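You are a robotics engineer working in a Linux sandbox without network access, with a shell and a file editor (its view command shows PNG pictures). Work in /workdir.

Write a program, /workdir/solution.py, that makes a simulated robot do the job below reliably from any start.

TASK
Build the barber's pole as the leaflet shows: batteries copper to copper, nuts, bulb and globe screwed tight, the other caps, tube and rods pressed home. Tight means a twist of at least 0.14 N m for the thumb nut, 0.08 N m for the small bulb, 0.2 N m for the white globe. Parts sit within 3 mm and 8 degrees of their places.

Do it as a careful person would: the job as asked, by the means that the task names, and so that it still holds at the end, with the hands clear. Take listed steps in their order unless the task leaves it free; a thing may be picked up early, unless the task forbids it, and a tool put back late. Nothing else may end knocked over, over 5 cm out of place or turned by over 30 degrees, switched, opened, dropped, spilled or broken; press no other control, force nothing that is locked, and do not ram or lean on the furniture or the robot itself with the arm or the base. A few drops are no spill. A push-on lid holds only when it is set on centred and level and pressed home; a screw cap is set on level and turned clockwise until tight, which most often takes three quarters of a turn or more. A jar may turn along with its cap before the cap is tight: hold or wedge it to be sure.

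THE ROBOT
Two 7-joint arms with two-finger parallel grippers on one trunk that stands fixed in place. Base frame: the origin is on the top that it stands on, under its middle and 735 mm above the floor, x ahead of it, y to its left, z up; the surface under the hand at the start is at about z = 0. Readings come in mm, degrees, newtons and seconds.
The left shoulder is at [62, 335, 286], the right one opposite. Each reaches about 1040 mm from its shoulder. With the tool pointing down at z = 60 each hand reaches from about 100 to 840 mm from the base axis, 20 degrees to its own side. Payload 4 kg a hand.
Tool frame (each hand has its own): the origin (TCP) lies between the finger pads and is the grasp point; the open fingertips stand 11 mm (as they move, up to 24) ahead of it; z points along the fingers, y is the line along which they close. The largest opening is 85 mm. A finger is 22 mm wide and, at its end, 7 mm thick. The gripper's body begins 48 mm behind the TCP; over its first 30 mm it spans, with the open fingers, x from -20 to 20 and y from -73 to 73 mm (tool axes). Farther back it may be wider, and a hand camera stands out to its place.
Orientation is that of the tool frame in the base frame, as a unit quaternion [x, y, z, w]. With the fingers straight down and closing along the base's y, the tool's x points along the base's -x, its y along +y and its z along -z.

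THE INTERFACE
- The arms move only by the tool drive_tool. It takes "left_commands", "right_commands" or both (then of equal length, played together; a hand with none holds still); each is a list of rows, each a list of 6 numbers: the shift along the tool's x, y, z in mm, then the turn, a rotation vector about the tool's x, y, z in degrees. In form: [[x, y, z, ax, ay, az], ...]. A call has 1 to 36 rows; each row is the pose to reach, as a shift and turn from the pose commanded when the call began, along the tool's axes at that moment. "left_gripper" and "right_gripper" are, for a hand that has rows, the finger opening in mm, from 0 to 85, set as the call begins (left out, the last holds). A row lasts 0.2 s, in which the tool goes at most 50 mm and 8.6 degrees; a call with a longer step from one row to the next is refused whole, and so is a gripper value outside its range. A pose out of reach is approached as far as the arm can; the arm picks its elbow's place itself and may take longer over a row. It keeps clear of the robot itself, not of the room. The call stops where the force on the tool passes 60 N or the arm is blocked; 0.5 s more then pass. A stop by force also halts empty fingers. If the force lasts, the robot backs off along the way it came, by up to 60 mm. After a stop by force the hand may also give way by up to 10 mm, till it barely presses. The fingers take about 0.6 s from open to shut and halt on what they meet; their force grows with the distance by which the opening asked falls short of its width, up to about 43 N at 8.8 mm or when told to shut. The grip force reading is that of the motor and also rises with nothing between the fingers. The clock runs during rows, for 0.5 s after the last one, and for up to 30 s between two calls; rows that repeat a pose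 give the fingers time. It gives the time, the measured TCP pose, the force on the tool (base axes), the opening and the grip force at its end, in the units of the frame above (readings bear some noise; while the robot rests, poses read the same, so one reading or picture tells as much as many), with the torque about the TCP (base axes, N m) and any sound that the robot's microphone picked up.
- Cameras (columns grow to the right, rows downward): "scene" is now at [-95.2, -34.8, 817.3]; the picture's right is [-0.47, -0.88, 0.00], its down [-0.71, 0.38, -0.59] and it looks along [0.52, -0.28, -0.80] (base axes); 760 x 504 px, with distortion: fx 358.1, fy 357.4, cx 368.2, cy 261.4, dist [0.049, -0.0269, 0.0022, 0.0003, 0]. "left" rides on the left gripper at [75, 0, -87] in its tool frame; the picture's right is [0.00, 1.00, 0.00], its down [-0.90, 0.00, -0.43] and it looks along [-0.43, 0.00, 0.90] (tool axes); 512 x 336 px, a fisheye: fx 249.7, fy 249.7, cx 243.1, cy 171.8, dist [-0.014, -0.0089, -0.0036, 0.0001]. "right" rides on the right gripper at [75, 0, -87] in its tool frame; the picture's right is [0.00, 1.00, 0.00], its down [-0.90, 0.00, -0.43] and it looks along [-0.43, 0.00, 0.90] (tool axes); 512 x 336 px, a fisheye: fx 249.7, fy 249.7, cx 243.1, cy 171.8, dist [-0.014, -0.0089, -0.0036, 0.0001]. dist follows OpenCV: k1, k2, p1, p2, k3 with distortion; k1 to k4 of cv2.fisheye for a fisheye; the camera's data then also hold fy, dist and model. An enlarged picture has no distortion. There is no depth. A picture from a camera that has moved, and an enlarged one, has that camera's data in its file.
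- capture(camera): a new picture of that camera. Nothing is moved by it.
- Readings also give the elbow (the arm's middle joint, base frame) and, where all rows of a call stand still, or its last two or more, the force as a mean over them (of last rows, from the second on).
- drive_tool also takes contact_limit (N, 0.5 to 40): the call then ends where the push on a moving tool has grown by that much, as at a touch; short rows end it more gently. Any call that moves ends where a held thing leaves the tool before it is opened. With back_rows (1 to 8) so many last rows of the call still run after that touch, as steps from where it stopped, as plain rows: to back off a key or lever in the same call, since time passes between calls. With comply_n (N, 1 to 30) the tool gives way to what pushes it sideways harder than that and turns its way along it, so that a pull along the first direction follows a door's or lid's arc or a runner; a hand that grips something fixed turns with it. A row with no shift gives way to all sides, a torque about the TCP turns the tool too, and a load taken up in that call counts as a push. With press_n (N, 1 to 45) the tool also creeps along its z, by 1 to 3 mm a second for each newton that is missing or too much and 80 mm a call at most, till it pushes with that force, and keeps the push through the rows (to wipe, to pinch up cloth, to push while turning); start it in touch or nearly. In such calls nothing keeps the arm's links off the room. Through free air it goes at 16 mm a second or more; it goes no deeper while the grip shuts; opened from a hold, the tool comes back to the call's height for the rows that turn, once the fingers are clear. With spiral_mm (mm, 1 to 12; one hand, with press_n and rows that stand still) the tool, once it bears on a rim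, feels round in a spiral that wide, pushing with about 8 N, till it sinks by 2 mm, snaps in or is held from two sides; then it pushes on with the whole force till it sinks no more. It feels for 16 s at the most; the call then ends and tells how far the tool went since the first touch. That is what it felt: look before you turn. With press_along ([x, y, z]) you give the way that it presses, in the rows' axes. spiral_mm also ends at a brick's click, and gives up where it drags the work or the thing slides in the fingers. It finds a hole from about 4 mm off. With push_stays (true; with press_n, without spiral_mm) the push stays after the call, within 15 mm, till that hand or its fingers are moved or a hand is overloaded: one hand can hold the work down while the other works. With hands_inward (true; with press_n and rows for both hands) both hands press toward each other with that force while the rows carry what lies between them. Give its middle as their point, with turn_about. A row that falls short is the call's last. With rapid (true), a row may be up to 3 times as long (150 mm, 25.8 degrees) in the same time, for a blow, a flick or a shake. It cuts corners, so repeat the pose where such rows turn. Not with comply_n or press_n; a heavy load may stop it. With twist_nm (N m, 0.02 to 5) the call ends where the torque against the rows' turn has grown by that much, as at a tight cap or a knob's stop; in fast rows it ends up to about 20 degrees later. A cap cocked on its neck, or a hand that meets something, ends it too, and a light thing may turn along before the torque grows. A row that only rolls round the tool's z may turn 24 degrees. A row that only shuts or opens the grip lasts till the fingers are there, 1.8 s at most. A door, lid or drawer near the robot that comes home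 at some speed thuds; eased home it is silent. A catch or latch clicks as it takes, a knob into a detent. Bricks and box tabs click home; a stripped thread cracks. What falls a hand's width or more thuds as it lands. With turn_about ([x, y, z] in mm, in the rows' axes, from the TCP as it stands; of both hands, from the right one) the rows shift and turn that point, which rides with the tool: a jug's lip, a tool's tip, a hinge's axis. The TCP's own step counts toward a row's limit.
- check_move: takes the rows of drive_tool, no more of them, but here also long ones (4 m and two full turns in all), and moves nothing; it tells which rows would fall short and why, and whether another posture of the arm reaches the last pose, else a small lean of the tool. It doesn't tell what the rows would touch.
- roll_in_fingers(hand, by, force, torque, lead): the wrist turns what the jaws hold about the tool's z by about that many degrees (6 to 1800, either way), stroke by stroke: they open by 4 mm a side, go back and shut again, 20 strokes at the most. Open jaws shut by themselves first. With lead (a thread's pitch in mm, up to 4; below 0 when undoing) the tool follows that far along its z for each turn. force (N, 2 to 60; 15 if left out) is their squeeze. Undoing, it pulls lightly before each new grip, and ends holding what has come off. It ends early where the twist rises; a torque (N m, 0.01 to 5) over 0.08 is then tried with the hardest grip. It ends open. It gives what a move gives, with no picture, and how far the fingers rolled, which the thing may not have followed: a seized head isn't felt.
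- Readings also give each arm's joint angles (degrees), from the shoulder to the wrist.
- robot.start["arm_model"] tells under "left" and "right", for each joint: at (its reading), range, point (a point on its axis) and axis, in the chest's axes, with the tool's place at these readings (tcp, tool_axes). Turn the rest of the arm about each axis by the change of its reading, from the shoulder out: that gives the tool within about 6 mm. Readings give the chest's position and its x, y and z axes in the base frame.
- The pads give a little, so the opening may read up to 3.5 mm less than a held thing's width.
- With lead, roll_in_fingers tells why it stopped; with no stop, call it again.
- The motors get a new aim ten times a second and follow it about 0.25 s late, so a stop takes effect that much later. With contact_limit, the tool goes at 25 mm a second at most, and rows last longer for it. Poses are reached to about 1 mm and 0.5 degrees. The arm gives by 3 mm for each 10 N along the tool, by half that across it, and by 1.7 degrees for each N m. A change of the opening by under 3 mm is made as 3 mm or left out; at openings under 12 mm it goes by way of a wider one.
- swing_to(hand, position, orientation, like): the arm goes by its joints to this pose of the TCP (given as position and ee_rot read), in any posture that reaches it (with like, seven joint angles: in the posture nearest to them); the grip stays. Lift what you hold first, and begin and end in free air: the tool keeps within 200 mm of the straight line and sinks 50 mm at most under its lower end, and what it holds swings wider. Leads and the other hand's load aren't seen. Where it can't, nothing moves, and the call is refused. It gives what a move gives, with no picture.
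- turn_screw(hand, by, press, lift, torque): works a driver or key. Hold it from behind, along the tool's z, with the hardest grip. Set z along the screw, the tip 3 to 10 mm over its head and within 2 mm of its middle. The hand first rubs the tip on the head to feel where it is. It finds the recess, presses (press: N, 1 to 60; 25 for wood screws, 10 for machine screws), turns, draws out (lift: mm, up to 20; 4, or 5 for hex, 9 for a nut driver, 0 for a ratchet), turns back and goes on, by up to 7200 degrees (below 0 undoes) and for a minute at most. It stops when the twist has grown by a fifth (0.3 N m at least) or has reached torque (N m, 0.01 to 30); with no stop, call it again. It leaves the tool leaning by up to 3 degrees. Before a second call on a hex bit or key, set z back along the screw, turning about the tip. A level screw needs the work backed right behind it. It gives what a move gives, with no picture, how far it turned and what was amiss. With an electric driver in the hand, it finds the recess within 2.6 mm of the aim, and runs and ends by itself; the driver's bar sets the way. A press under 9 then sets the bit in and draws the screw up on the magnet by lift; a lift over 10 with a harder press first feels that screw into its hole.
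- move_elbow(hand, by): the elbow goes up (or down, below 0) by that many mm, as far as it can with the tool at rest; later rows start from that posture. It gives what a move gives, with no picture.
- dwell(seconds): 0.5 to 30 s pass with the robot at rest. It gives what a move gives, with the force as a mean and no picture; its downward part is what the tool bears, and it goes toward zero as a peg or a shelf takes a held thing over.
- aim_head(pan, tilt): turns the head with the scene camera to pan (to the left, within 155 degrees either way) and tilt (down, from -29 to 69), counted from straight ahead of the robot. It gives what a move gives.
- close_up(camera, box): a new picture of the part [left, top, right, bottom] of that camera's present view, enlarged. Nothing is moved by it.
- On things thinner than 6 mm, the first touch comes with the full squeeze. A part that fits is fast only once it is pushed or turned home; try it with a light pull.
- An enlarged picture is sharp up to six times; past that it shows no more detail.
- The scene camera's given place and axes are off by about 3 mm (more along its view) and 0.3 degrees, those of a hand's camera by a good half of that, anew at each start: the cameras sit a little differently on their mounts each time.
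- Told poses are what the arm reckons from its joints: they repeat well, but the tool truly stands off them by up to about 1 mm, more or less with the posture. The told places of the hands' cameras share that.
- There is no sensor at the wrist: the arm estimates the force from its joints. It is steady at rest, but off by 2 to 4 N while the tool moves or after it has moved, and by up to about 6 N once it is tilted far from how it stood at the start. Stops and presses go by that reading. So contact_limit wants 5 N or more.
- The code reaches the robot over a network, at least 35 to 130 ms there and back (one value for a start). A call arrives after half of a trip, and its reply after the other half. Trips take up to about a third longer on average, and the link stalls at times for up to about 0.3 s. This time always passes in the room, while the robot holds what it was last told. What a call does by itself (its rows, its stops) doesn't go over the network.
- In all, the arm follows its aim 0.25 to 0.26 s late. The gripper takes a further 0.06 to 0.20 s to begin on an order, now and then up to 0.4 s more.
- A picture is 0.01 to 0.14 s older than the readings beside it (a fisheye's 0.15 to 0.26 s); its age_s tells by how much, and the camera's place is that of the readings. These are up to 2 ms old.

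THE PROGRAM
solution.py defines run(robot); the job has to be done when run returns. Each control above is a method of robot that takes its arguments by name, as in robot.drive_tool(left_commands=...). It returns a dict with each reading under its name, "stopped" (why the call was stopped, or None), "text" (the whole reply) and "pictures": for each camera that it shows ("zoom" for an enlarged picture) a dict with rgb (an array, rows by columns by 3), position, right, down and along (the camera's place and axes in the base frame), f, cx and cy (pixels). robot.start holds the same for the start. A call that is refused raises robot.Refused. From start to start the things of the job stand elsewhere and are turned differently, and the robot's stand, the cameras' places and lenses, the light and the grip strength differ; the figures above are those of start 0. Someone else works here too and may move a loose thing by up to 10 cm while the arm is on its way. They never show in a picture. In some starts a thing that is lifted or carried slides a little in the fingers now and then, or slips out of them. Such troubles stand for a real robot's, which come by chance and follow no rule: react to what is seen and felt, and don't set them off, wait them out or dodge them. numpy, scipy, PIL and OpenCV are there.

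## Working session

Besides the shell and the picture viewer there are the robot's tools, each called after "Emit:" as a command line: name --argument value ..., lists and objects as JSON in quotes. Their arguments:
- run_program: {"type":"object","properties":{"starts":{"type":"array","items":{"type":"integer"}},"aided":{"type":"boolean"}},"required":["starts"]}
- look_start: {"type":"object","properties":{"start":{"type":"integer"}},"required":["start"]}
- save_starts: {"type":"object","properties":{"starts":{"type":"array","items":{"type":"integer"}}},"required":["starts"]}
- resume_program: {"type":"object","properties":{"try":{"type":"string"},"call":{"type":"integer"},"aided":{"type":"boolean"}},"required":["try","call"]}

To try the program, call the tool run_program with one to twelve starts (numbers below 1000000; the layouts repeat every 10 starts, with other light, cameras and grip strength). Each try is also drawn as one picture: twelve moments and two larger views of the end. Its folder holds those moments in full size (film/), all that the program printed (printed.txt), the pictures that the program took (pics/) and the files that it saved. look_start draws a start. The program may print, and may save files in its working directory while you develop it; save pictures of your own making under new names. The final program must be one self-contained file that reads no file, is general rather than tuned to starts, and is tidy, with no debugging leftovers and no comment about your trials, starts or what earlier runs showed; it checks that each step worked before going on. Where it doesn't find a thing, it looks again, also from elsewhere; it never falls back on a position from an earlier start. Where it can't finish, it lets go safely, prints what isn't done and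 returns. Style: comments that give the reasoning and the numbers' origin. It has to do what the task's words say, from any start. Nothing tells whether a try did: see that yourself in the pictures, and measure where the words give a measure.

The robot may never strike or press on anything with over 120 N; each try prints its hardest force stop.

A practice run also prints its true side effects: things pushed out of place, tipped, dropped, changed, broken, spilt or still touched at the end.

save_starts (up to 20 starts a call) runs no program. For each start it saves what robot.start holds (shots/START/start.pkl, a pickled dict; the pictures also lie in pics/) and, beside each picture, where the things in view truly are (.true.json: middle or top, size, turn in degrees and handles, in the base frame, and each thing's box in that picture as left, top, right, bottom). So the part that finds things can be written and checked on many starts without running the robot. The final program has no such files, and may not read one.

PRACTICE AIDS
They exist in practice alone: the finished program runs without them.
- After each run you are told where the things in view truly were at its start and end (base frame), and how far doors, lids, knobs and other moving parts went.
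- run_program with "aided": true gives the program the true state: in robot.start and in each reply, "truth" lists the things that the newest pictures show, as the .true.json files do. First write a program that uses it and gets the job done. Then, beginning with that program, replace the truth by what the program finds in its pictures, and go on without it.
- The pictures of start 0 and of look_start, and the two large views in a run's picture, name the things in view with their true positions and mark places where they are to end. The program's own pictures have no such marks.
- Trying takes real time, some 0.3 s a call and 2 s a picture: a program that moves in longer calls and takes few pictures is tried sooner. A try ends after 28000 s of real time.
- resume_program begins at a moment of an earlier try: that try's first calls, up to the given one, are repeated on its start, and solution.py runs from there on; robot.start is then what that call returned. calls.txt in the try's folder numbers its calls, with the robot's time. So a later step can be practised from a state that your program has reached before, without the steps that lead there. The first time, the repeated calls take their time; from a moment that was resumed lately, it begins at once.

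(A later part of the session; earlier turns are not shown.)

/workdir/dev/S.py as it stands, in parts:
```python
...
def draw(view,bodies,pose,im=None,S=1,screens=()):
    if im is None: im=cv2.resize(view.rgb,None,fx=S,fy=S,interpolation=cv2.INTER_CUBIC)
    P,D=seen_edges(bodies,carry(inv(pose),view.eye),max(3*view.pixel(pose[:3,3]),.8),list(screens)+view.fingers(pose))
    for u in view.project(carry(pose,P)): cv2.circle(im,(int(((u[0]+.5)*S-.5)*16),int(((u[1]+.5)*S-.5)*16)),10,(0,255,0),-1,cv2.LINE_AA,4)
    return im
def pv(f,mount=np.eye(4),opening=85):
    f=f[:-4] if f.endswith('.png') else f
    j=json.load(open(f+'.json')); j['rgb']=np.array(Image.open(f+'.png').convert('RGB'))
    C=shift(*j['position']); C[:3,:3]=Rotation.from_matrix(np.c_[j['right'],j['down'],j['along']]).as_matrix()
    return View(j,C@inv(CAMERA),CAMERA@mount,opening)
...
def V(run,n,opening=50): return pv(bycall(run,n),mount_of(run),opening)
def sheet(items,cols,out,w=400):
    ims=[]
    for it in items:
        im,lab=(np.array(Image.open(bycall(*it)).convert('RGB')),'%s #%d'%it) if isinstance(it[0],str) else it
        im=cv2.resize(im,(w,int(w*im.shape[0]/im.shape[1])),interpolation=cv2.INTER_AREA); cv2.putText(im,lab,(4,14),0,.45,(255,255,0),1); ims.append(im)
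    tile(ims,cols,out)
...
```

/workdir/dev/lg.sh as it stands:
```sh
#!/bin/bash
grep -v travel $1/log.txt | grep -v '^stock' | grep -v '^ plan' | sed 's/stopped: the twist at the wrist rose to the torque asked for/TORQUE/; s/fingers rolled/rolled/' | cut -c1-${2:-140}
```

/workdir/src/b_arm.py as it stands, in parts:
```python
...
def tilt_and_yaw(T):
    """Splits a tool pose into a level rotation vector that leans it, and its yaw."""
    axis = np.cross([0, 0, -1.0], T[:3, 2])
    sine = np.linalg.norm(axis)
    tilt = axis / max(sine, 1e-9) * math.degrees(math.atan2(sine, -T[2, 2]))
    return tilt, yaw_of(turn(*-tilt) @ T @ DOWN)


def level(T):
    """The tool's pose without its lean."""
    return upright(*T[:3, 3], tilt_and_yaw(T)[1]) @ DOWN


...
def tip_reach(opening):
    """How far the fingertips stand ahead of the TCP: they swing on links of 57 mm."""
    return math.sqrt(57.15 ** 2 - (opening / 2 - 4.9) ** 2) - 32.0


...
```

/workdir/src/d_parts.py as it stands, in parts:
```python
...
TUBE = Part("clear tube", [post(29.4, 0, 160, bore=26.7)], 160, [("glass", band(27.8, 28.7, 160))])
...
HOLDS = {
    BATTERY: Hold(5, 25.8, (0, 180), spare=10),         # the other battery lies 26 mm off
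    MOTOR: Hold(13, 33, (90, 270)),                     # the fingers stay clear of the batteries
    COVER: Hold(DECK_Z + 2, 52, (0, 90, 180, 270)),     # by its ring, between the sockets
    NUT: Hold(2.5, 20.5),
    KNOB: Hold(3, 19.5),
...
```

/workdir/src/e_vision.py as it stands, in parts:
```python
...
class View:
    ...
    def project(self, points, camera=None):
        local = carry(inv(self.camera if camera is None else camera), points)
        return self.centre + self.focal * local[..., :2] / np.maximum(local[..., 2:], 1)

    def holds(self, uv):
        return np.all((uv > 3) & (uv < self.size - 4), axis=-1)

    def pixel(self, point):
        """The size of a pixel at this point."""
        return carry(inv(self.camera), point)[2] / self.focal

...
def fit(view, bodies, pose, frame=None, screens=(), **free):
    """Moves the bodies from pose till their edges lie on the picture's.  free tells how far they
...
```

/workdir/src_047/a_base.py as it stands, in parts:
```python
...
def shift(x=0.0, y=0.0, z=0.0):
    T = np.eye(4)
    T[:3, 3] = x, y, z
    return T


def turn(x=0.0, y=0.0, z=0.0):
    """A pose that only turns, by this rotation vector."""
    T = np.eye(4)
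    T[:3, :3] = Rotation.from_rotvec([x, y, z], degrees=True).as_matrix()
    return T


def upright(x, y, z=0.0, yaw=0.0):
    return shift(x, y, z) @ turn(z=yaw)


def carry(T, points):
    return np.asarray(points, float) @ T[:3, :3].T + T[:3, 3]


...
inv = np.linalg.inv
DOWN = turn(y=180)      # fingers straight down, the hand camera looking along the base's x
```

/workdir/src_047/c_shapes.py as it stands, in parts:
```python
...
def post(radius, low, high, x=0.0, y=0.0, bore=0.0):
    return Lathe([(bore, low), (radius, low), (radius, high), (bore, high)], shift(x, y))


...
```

View /workdir/pics/a.png

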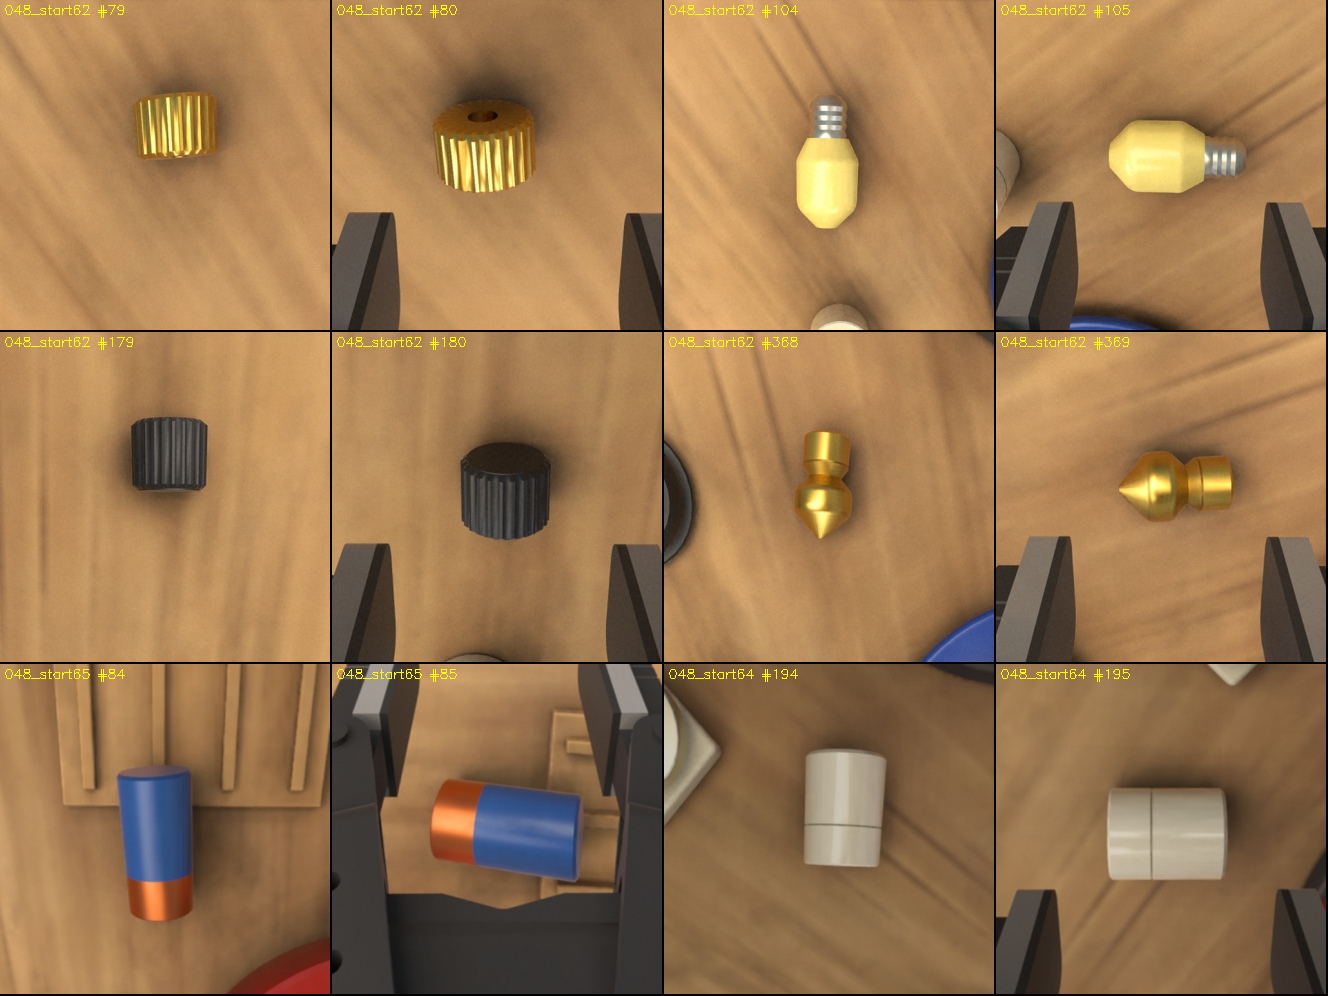

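View /workdir/pics/b.png

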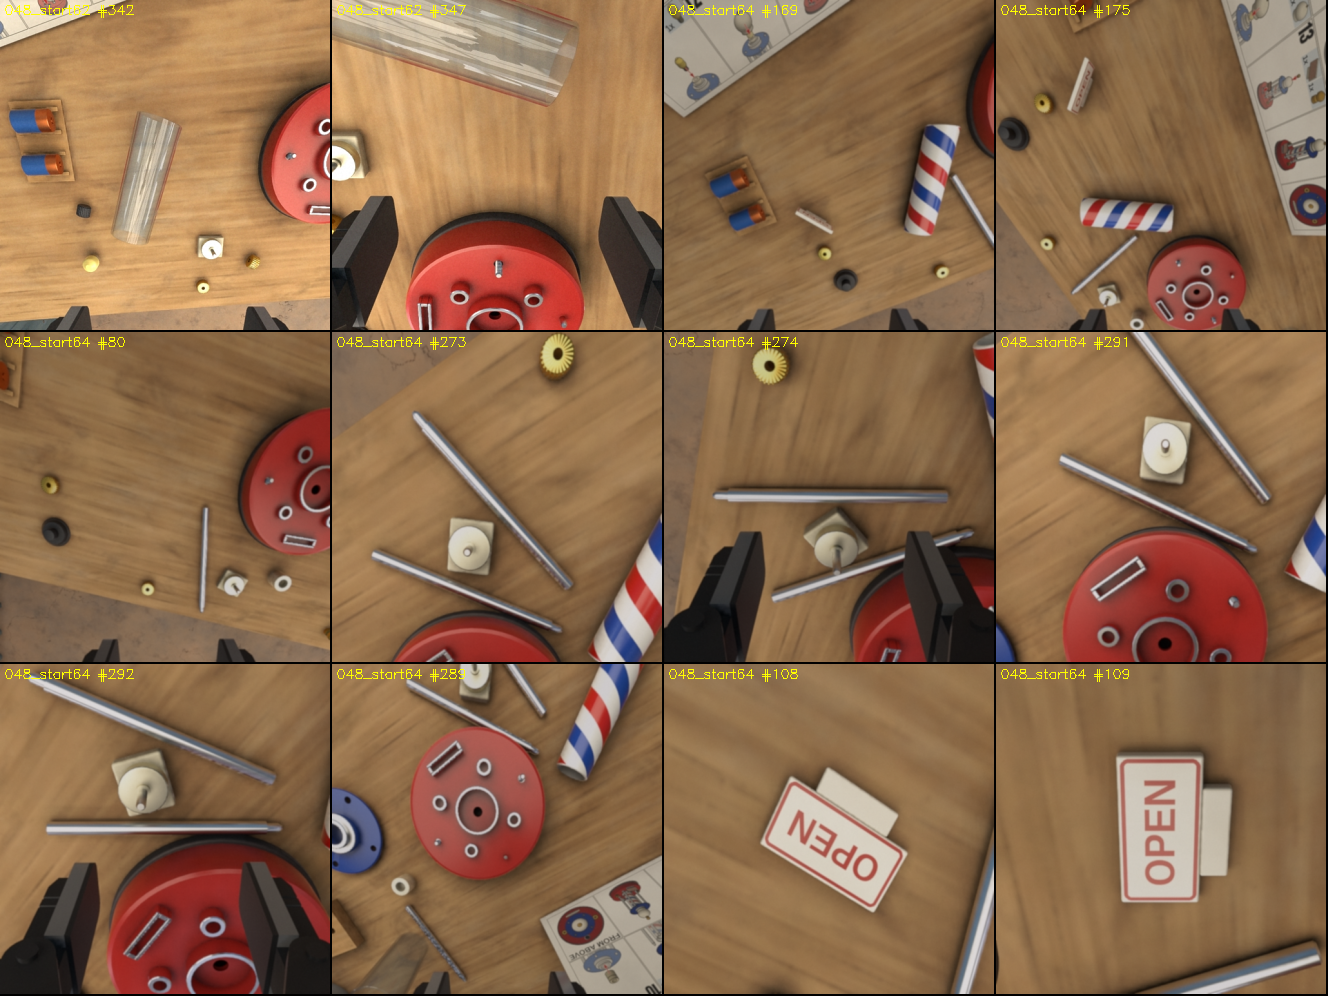

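```bash
cd /workdir; grep -h 'SLID\|slipped\|left the tool' runs/*/log.txt runs/*/*/log.txt 2>/dev/null | cut -c1-150; dev/lg.sh runs/048_start65 200 | sed -n '/== 9/,/TROUBLE/p' | head -30; sed -n 400,417p runs/048_start65/calls.txt | tr '\n' ';'; cd dev; python - <<'E'
from S import *
p='048_start65'
sheet([(p,408),(p,410),(p,412),(p,413),(p,421),(p,424),(p,391),(p,393)],4,'/workdir/pics/a.png',330)
E
```

```text
LOST the guard rod slipped out of the fingers [ 356. -208.  229.] T(362 -233 z-1 y6 t31)
LOST the guard rod slipped out of the fingers [ 354. -201.  230.] T(365 -204 z-2 y79 t53)
LOST the motor slipped out of the fingers [ 613. -223.   52.] T(653 -218 z0 y118 t0)
LOST the lamp holder slipped out of the fingers [387. -67.  48.] 
  turn Mz 0.01 #53 [ 2.6  0.7 -8.8] F-0  stopped in row 6 : the held thing left the tool; the commanded p
TROUBLE the thumb nut slipped out of the fingers [ 580. -246.   51.] T(635 -256 z-3 y84 t90)
TROUBLE the thumb nut slipped out of the fingers [ 623. -258.   20.] T(624 -255 z0 y152 t0)
TROUBLE the thumb nut slipped out of the fingers [ 554. -255.   50.] T(588 -220 z0 y102 t0)
 SLID -0.0 4.3
 SLID -0.5 1.8
  780 #76 Tz 0.28 F 0 -0 0 p 436.5 -248.0 261.5 w 59.2 g 6.4 tu(y132 t0 z46) cr(y139 t0 z199) ho(y117 t0 z212) bu(y119 t0 z232) gl(y92 t0 z224)  stopp
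TROUBLE the battery slipped out of the fingers [ 751. -431.   43.] T(756 -431 z-3 y135 t19)
== 9 the clear tube #400 t923
 J  #401 427 -160 237 roll -63 swing 8 j 43 17 24 100 -7 63 -63 e 157 -246 685 
 sight 0.53 [-0.3  0.1] -0.0
 J  #403 250 -167 277 roll -111 swing -3 j 64 -6 21 118 2 68 -123 e 45 -373 704 
 close look clear tube [(0.61, [264.4, -243.1], 0.0)]
 J  #405 262 -233 199 roll -107 swing -0 j 59 -1 24 130 9 54 -121 e 62 -337 706 
 still there 0.64 [-0.  -0.  -1.3]
 in hand 0.56 [-0.1  0.1  0.9] w 58.1
 J  #411 479 -212 359 roll -98 swing 14 j 42 19 32 76 -2 88 -98 e 169 -236 681 
 in hand 0.27 [-0.6 -0.1  4. ] w 57.1
 work 0.58 [ 0.1 -0.4]
  touch #415 [-0.1 -0.8 25.9] F-1 T(480 -217 z60 y140 t0) 
SHORT [-0.4 -0.8  6.9] []
SHORT [ 2.1 -0.1  5.6] []
TROUBLE the arm fell short of its goal [ 483. -215.   71.] T(482 -216 z59 y140 t1)
== 9 the clear tube #417 t956
 J lifted #421 480 -211 239 roll -98 swing 6 j 31 22 14 92 3 67 -105 e 201 -251 674 
 J  #422 473 -139 238 roll -101 swing 5 j 32 23 11 90 -5 66 -105 e 204 -245 672 
 sight 0.51 [ 0.  -0.1] 0.0
 J  #424 479 -211 358 roll -98 swing 5 j 31 18 14 75 3 88 -103 e 177 -266 684 
 in hand 0.26 [-1.4  0.5  9.4] w 57.8
 work 0.59 [ 0.  -0.3]
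  touch #428 [ 0.1 -0.3 25.2] F1 T(478 -216 z60 y140 t1) 
SHORT [-0.1  0.   6.2] []
SHORT [-0.4  0.8  6.1] []
TROUBLE the arm fell short of its goal [ 480. -214.   71.] T(478 -216 z60 y140 t2)
== 9 the clear tube #430 t984
 J  #434 474 -139 237 roll -102 swing 5 j 32 23 11 90 -4 66 -106 e 205 -244 670 
 sight 0.53 [ 0.3 -0. ] 0.0
 J  #436 479 -211 358 roll -98 swing 6 j 30 18 14 75 3 88 -103 e 179 -265 684 
400 923.0 s close_up;401 925.8 s drive_tool;402 925.9 s close_up;403 929.2 s drive_tool;404 929.4 s close_up;405 932.3 s drive_tool;406 932.4 s close_up;407 935.2 s drive_tool;408 937.0 s drive_tool;409 937.1 s close_up;410 938.2 s drive_tool;411 945.4 s drive_tool;412 945.6 s close_up;413 945.7 s close_up;414 953.1 s drive_tool;415 954.5 s drive_tool;416 955.4 s drive_tool;417 956.2 s drive_tool;
```

View /workdir/pics/a.png

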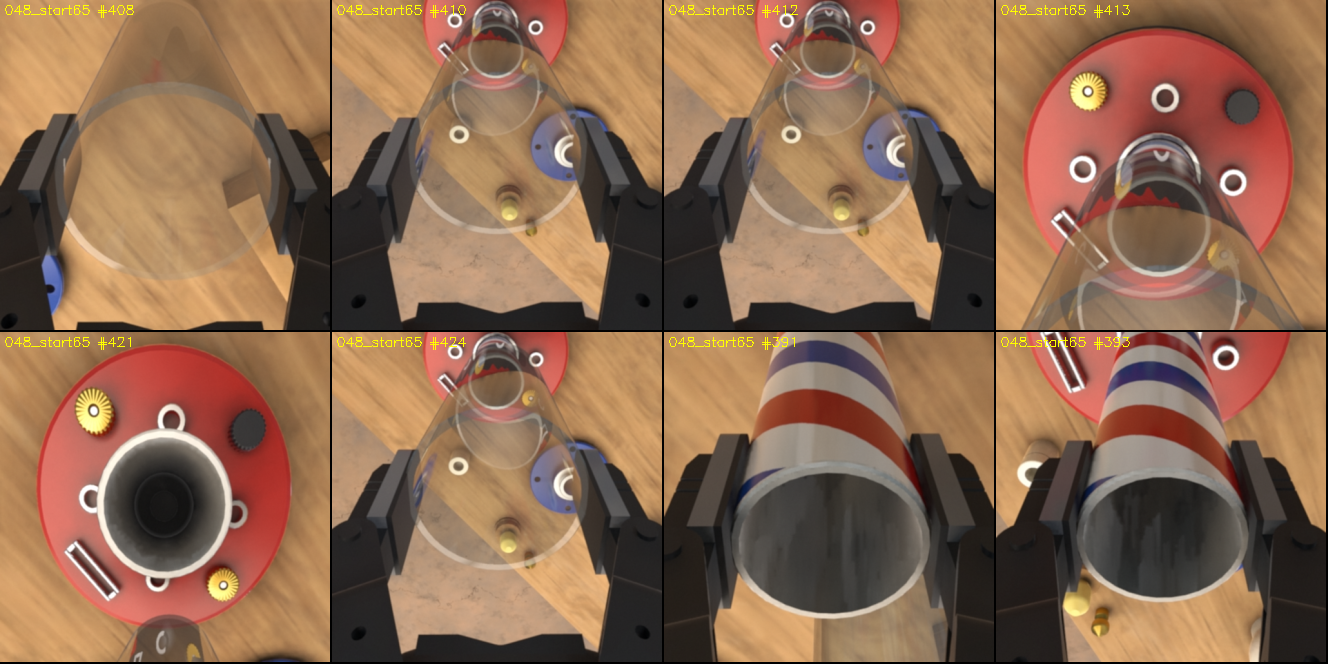

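```bash
cd /workdir/dev; python - <<'E'
from S import *
p='048_start65'
ims=[]
hold=HOLDS[TUBE]
for n in (409,412,424,437):
    v=V(p,n,58)
    tool=v.tool; print(n,tool[:3,3].round(1),tilt_and_yaw(tool))
    held=inv(shift(z=hold.tips)@DOWN@shift(z=-tip_reach(hold.width)))
    P=tool@held
    for name,b,free in (('all z16',TUBE.bodies,dict(y=1.5,z=18)),('all xz',TUBE.bodies,dict(x=6,z=18)),('top z',[post(29.4,150,160,bore=26.7)],dict(y=1.5,z=18)),('top xz',[post(29.4,150,160,bore=26.7)],dict(x=6,z=18)),('all z ay',TUBE.bodies,dict(ay=5,z=18))):
        pose,s=fit(v,b,P,frame=level(tool),**free); print('  ',name,round(s,2),(inv(tool)@pose-held)[:3,3].round(1))
        if name=='top xz': ims.append((draw(v,TUBE.bodies,pose),str(n)))
sheet(ims,2,'/workdir/pics/a.png',600)
E
```

```text
409 [ 264.4 -239.6  148.3] (array([-7.94421206, -1.46434269, -0.        ]), 100.20290366036839)
   all z16 0.2 [-0.4  0.6  2.6]
   all xz 0.25 [-7.1  0.   7.6]
   top z 0.3 [-0.2 -1.6  1.7]
   top xz 0.41 [-4.   0.   5.3]
   all z ay 0.31 [-14.    0.    3.4]
412 [ 479.4 -211.9  358.8] (array([-8.02058235, -0.50202929, -0.        ]), 93.60678527077717)
   all z16 0.15 [-2.  -0.8 14.3]
   all xz 0.19 [-6.1 -0.  17.4]
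   top z 0.27 [-2.  -0.7 14.1]
   top xz 0.28 [-5.6 -0.  16.9]
   all z ay 0.24 [-14.7  -0.   14.9]
424 [ 479.3 -210.8  358.3] (array([-8.14461241, -0.61067916, -0.        ]), 94.08011301804282)
   all z16 0.09 [-1.9  0.5 13.4]
   all xz 0.2 [-6.6  0.  16.2]
   top z 0.29 [-1.7  0.6 12.1]
   top xz 0.26 [-6.1  0.  15.8]
   all z ay 0.21 [-14.    0.   14.7]
437 [ 480.  -211.   358.2] (array([-7.93701382, -0.3681895 , -0.        ]), 93.8797447004669)
   all z16 0.15 [-1.7  1.1 12.4]
   all xz 0.19 [-6.2 -0.  15.7]
   top z 0.28 [-1.7  1.1 12.2]
   top xz 0.29 [-5.1 -0.  14.8]
   all z ay 0.21 [-13.4  -0.   14.4]
```

View /workdir/pics/a.png

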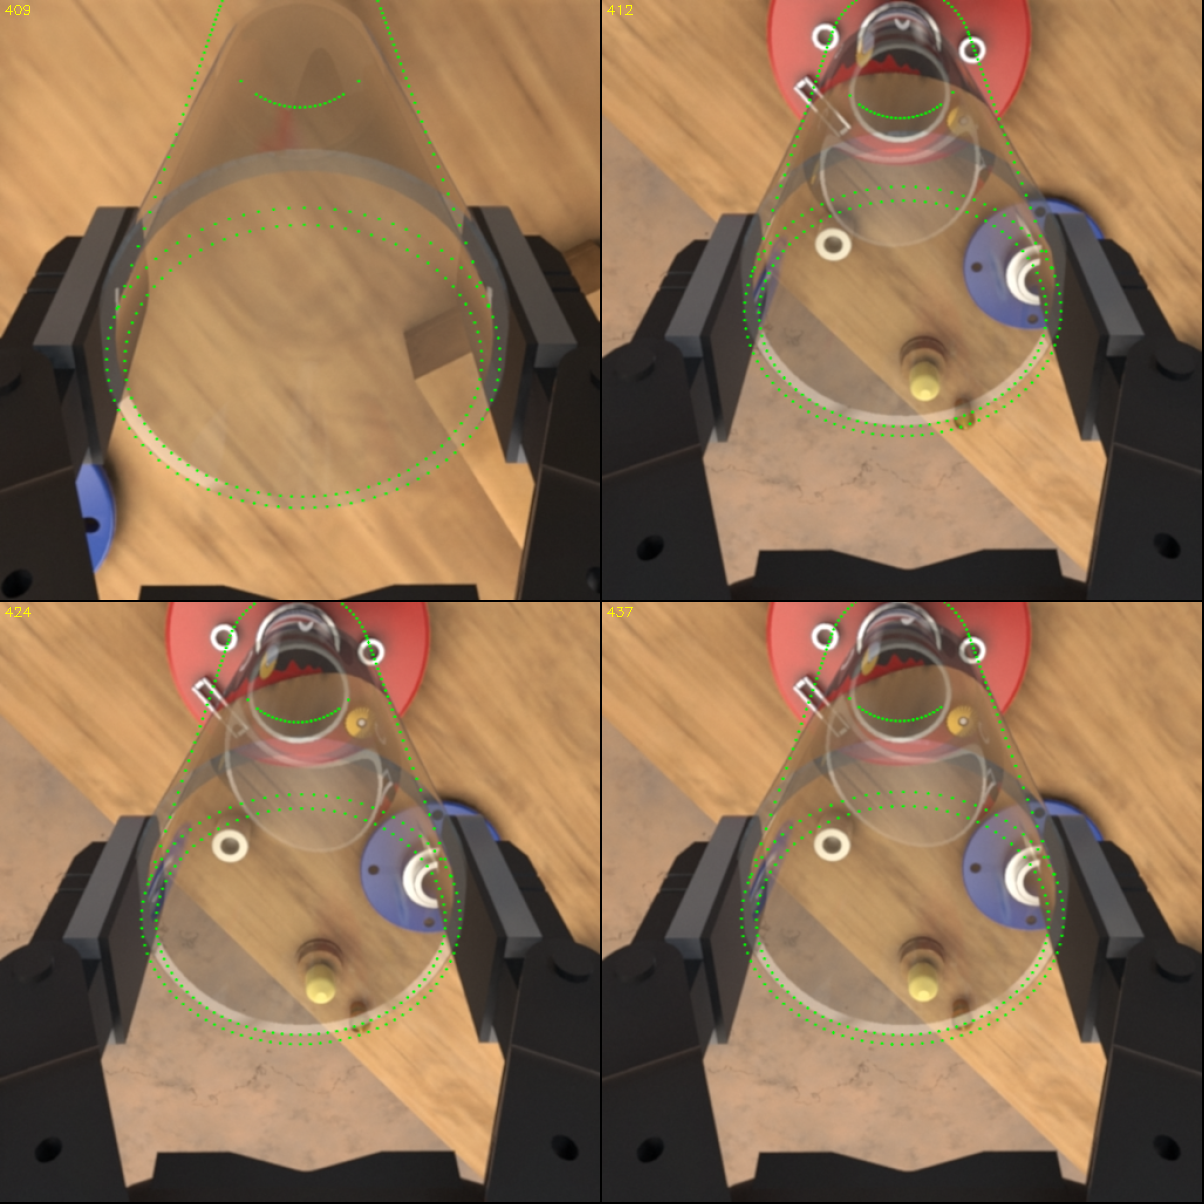

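```bash
cd /workdir/dev; python - <<'E'
from S import *
p='048_start65'
ims=[]
hold=HOLDS[TUBE]
v=V(p,409,58); held=inv(v.tool)@upright(264.4,-243.1,0)
for n in (409,412,424,437):
    v=V(p,n,58)
    tool=v.tool; print(n,tool[:3,3].round(1))
    P=tool@held
    TOP=[post(29.4,110,160,bore=26.7)]
    for name,b,free in (('all z16',TUBE.bodies,dict(y=1.5,z=18)),('all xz',TUBE.bodies,dict(x=6,z=18)),('top z',TOP,dict(y=1.5,z=18)),('top xz',TOP,dict(x=6,z=18)),('all z ay',TUBE.bodies,dict(ay=5,z=18))):
        pose,s=fit(v,b,P,frame=level(tool),**free); print('  ',name,round(s,2),(pose-P)[:3,3].round(1),(inv(tool)@pose-held)[:3,3].round(1))
        if name=='all z16': ims.append((draw(v,TUBE.bodies,pose),str(n)))
sheet(ims,2,'/workdir/pics/a.png',600)
E
```

```text
409 [ 264.4 -239.6  148.3]
   all z16 0.45 [ 0.5  0.1 -0.7] [-0.1 -0.5  0.7]
   all xz 0.42 [-0.2  1.1 -1.9] [-1.4  0.   1.7]
   top z 0.47 [ 0.5  0.1 -0.7] [-0.1 -0.5  0.7]
   top xz 0.44 [-0.2  1.  -1.7] [-1.2  0.   1.6]
   all z ay 0.36 [-0.5  3.1  1.6] [-2.8 -0.  -2.1]
412 [ 479.4 -211.9  358.8]
   all z16 0.27 [  1.    0.1 -13.2] [-1.8 -1.  13. ]
   all xz 0.27 [ -0.1   1.6 -14.6] [-3.6 -0.  14.2]
   top z 0.44 [  0.1   0.  -14.1] [-2.  -0.1 13.9]
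   top xz 0.37 [ -0.    0.1 -13.8] [-2.  -0.  13.6]
   all z ay 0.32 [ -0.1   1.3 -13.7] [-3.2 -0.  13.4]
424 [ 479.3 -210.8  358.3]
   all z16 0.35 [  0.2   0.  -12.4] [-1.8 -0.2 12.2]
   all xz 0.23 [ -0.2   3.4 -14.1] [-5.4  0.  13.5]
   top z 0.48 [  0.6   0.  -12.4] [-1.8 -0.6 12.3]
   top xz 0.29 [ -0.4   4.9 -15.4] [-7.1  0.  14.5]
   all z ay 0.25 [ -0.    0.5 -11.8] [-2.2  0.  11.6]
437 [ 480.  -211.   358.2]
   all z16 0.36 [  0.5   0.  -12. ] [-1.7 -0.5 11.9]
   all xz 0.23 [ -0.2   3.5 -14.9] [-5.5 -0.  14.3]
   top z 0.5 [  0.6   0.  -12.3] [-1.7 -0.6 12.2]
   top xz 0.4 [ -0.    0.3 -12.8] [-2.1 -0.  12.6]
   all z ay 0.27 [ -0.2   2.3 -12. ] [-3.9 -0.  11.6]
```

View /workdir/pics/a.png

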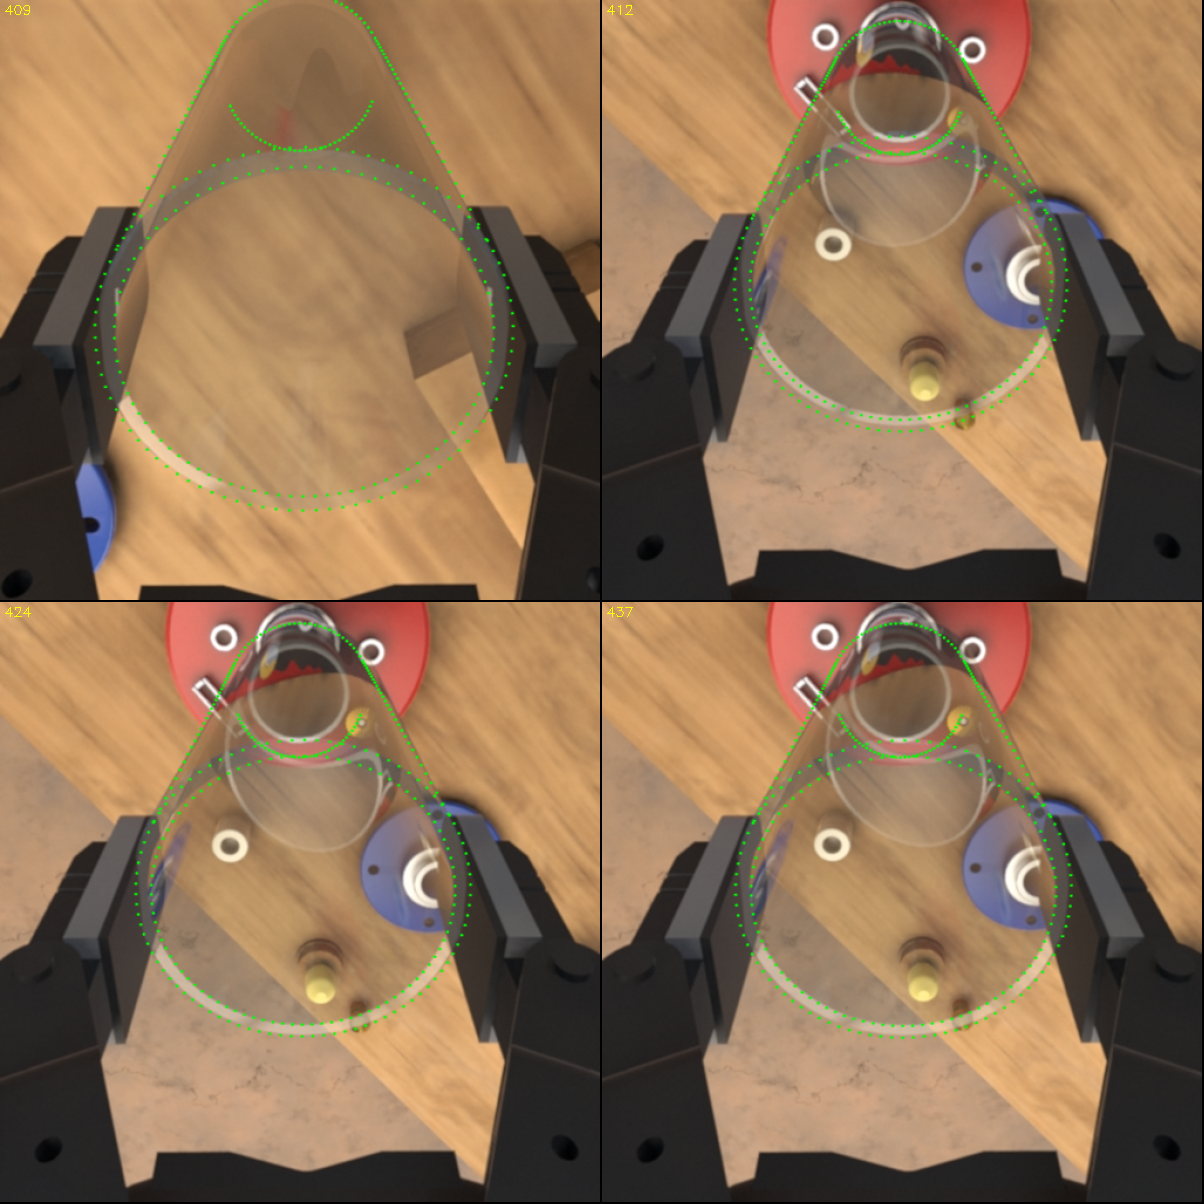

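```bash
cd /workdir/dev; python - <<'E'
from S import *
r='048_start62'; q='048_start64'; p='048_start65'
sheet([(r,198),(r,199),(r,241),(r,242),(r,273),(r,274),(q,223),(q,224),(q,138),(q,139),(q,143),(q,146),(r,135),(r,136),(r,307),(r,309)],4,'/workdir/pics/a.png',330)
E
ls /workdir/pics | tr '\n' ' '
```

```text
a.png b.png c.png leaf.png m.png m0.png m1.png m2.png 
```

View /workdir/pics/a.png

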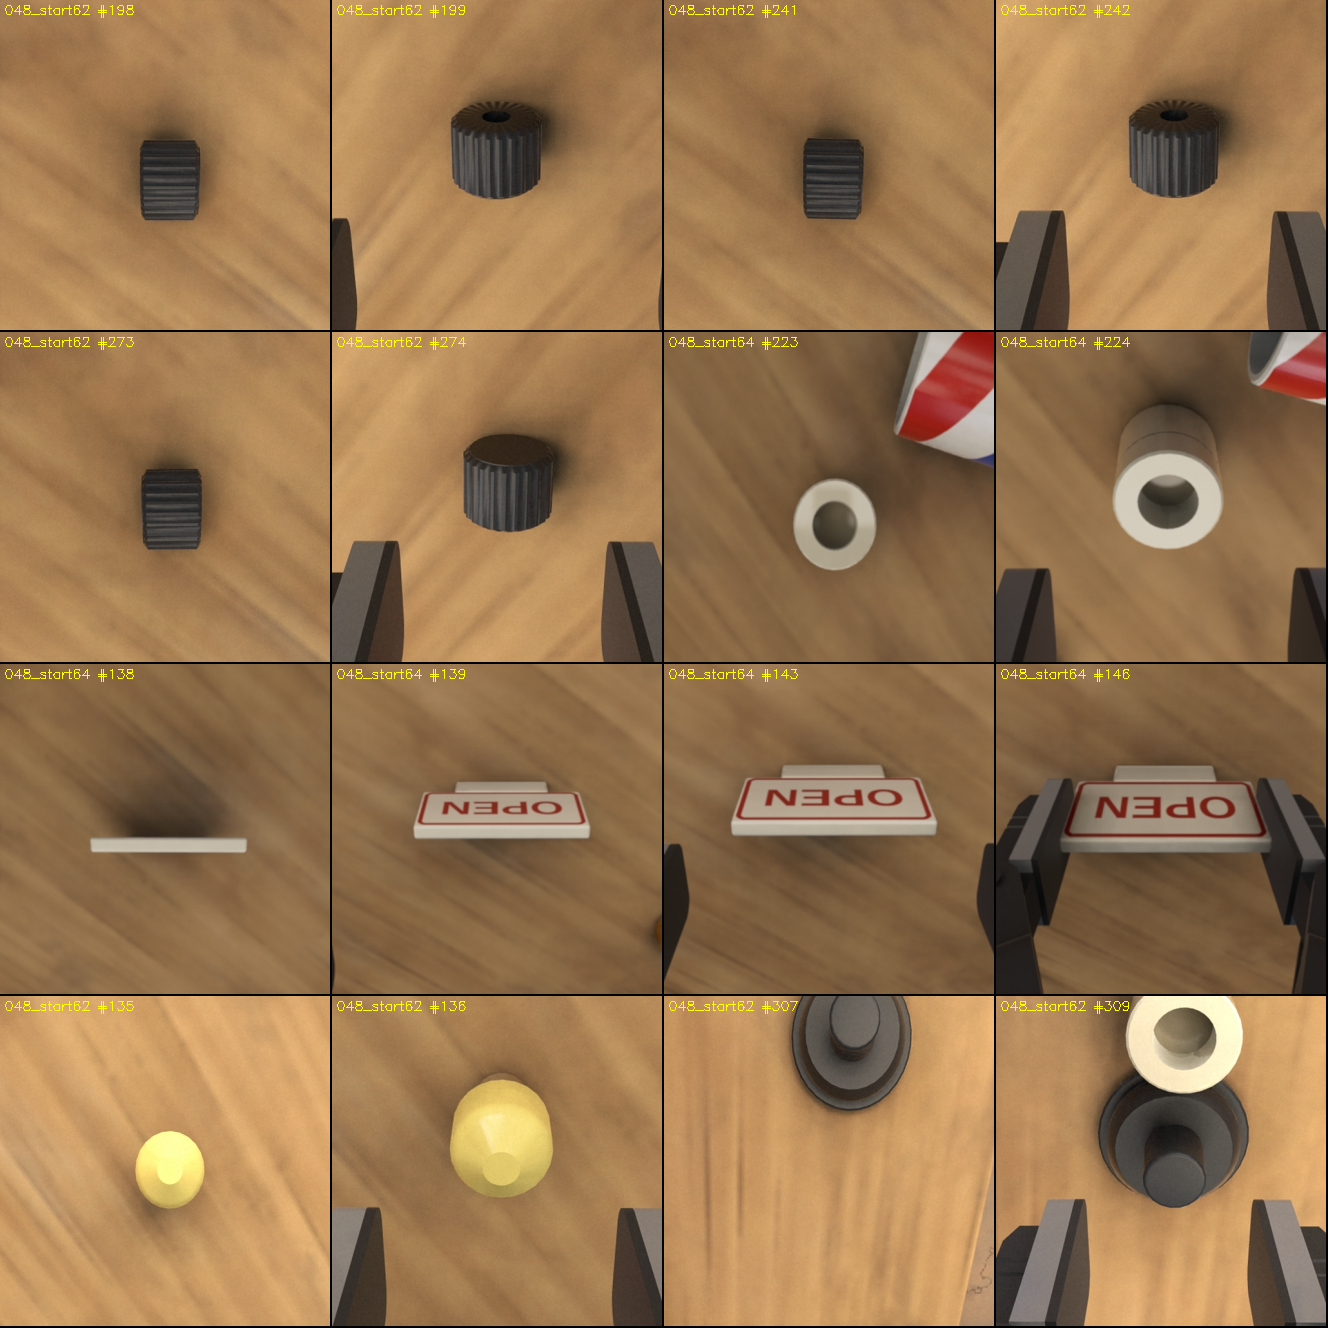

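```bash
cd /workdir/dev; python - <<'E'
from S import *
q='048_start64'
ims=[]
for f in sorted(glob.glob(f'/workdir/runs/{q}/pics/*_zoom.png'))[:40]:
    v=pv(f); P=np.array([216,158,25.]); u=v.project(P)
    if v.holds(u) and (u>20).all() and carry(inv(v.camera),P)[2]>0:
        side=(v.eye-P)@carry(turn(z=135),[0,1,0]); w=int(45/v.pixel(P)); x,y=u.astype(int)
        im=v.rgb[max(y-w,0):y+w,max(x-w,0):x+w]; ims.append((im,os.path.basename(f)[:3]+' %.0f'%side))
print(len(ims)); sheet(ims[:10],5,'/workdir/pics/a.png',250)
E
```

```text
6
```

View /workdir/pics/a.png

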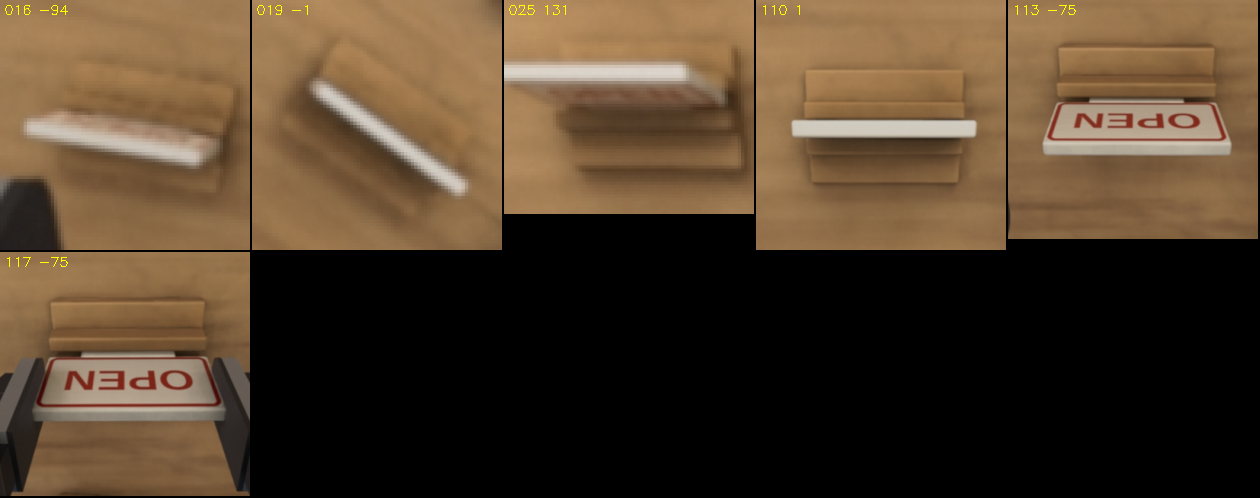

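View /workdir/pics/leaf.png

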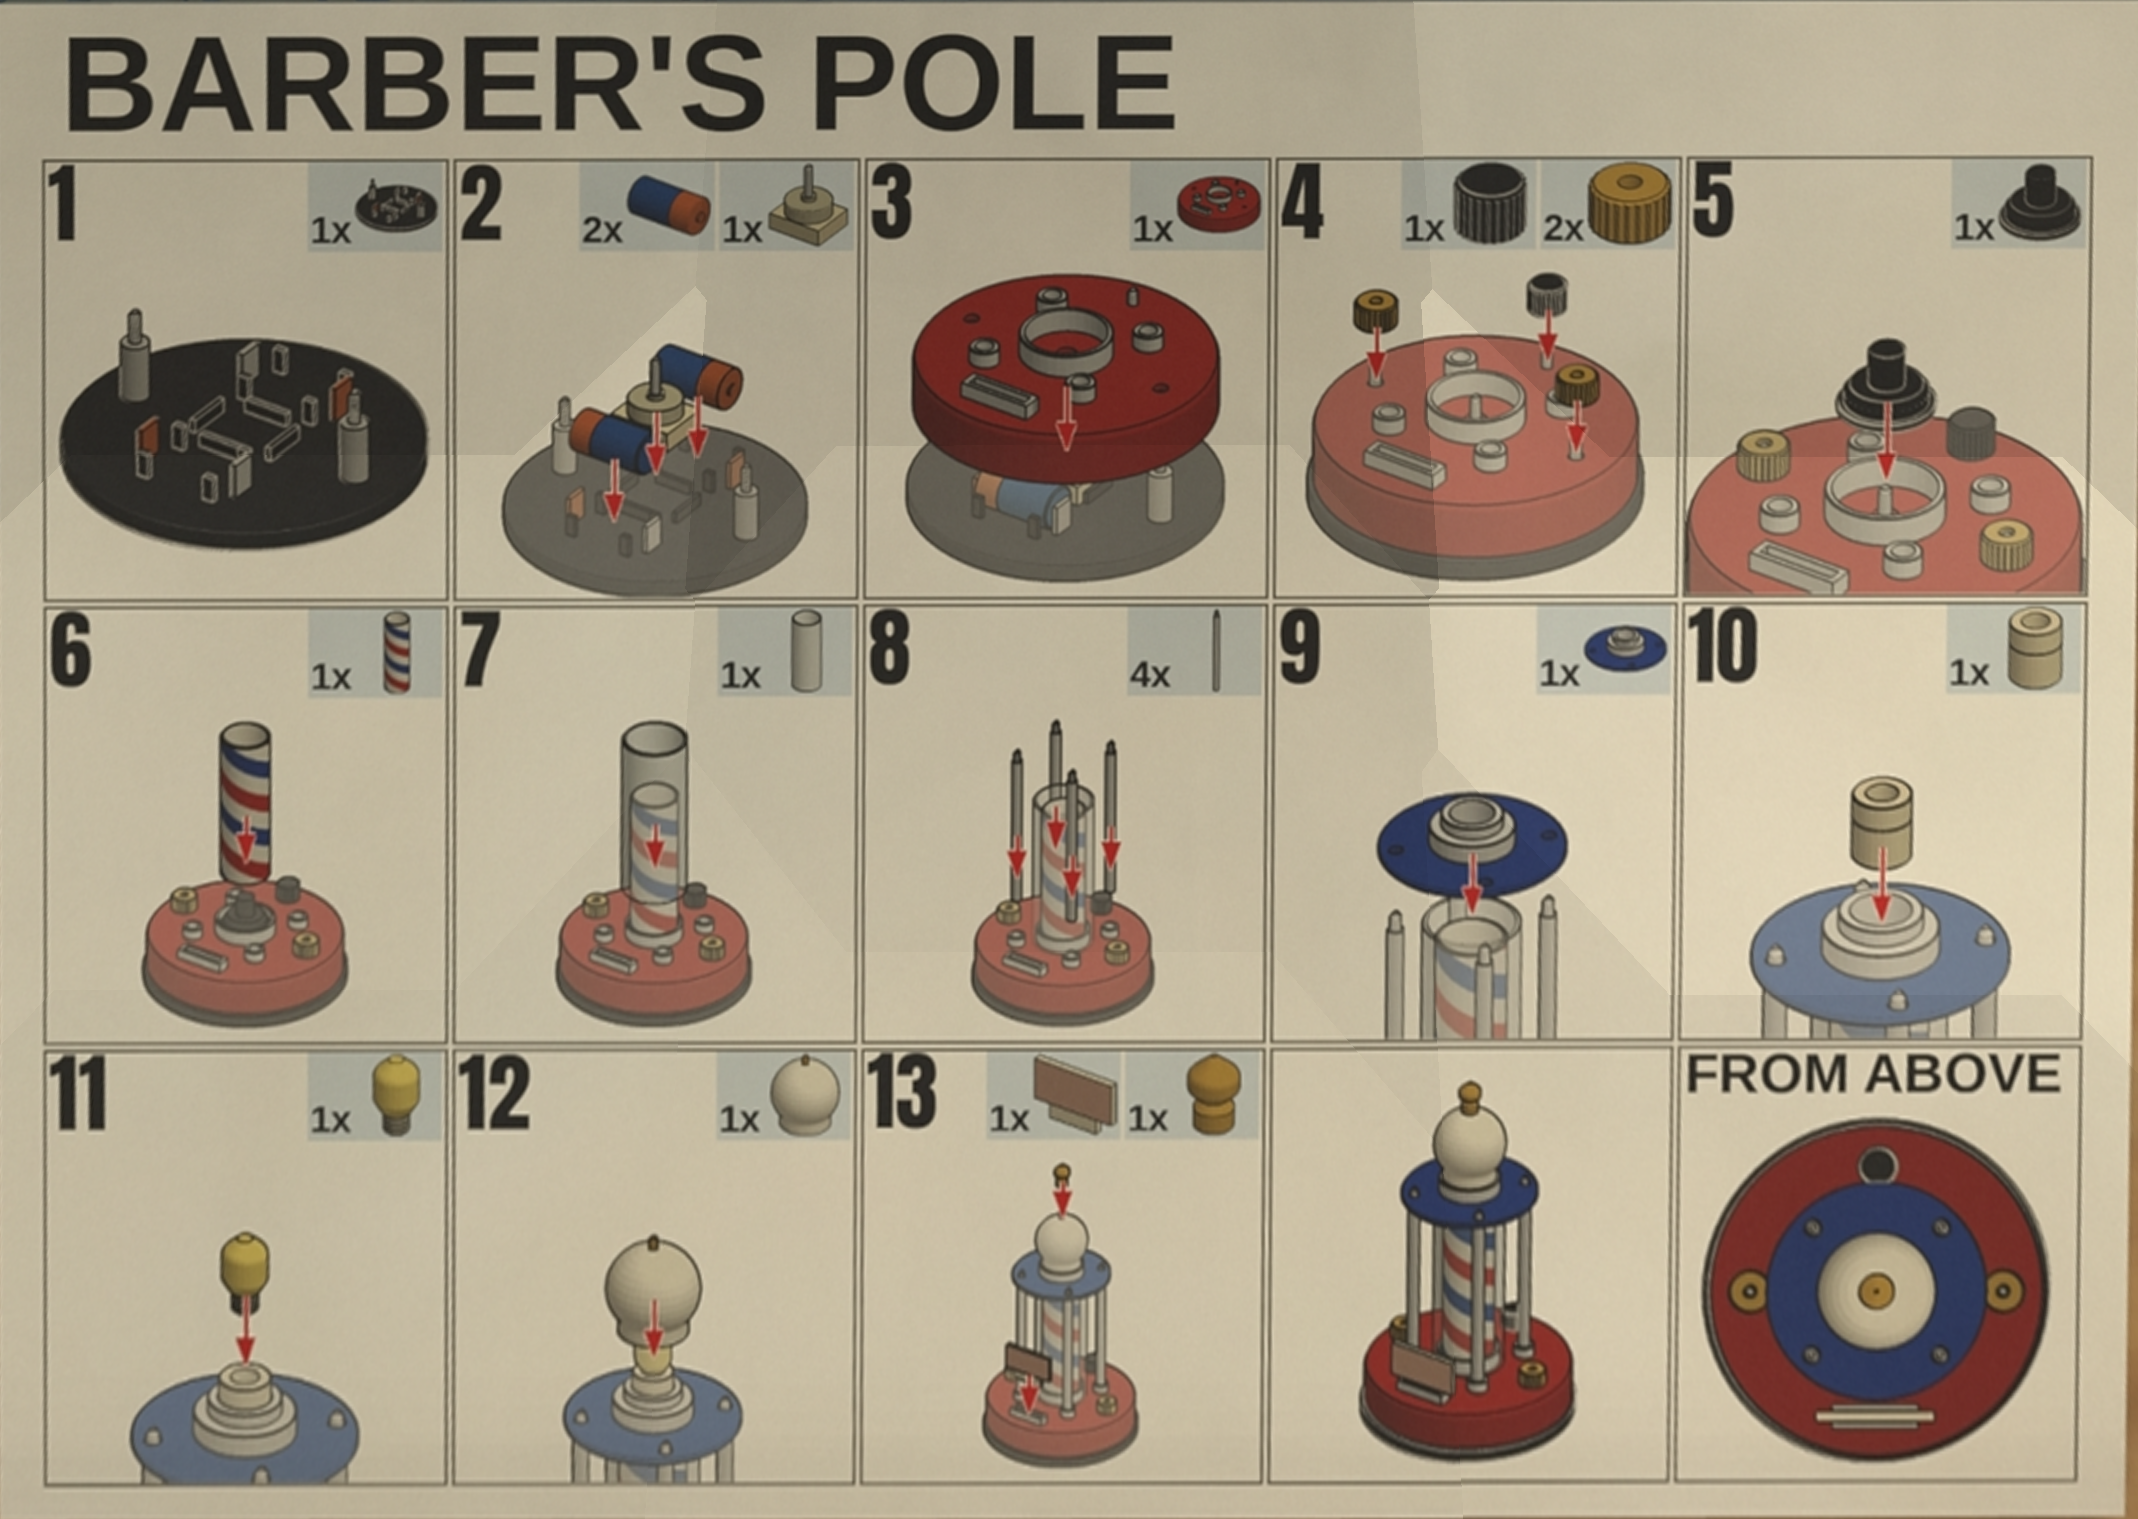

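```bash
cd /workdir/dev; python - <<'E'
from S import *
q='048_start64'
ims=[(q,179),(q,181),(q,183),(q,223),(q,224),(q,228)]
sheet(ims,3,'/workdir/pics/a.png',430)
E
```

```text
(no output)
```

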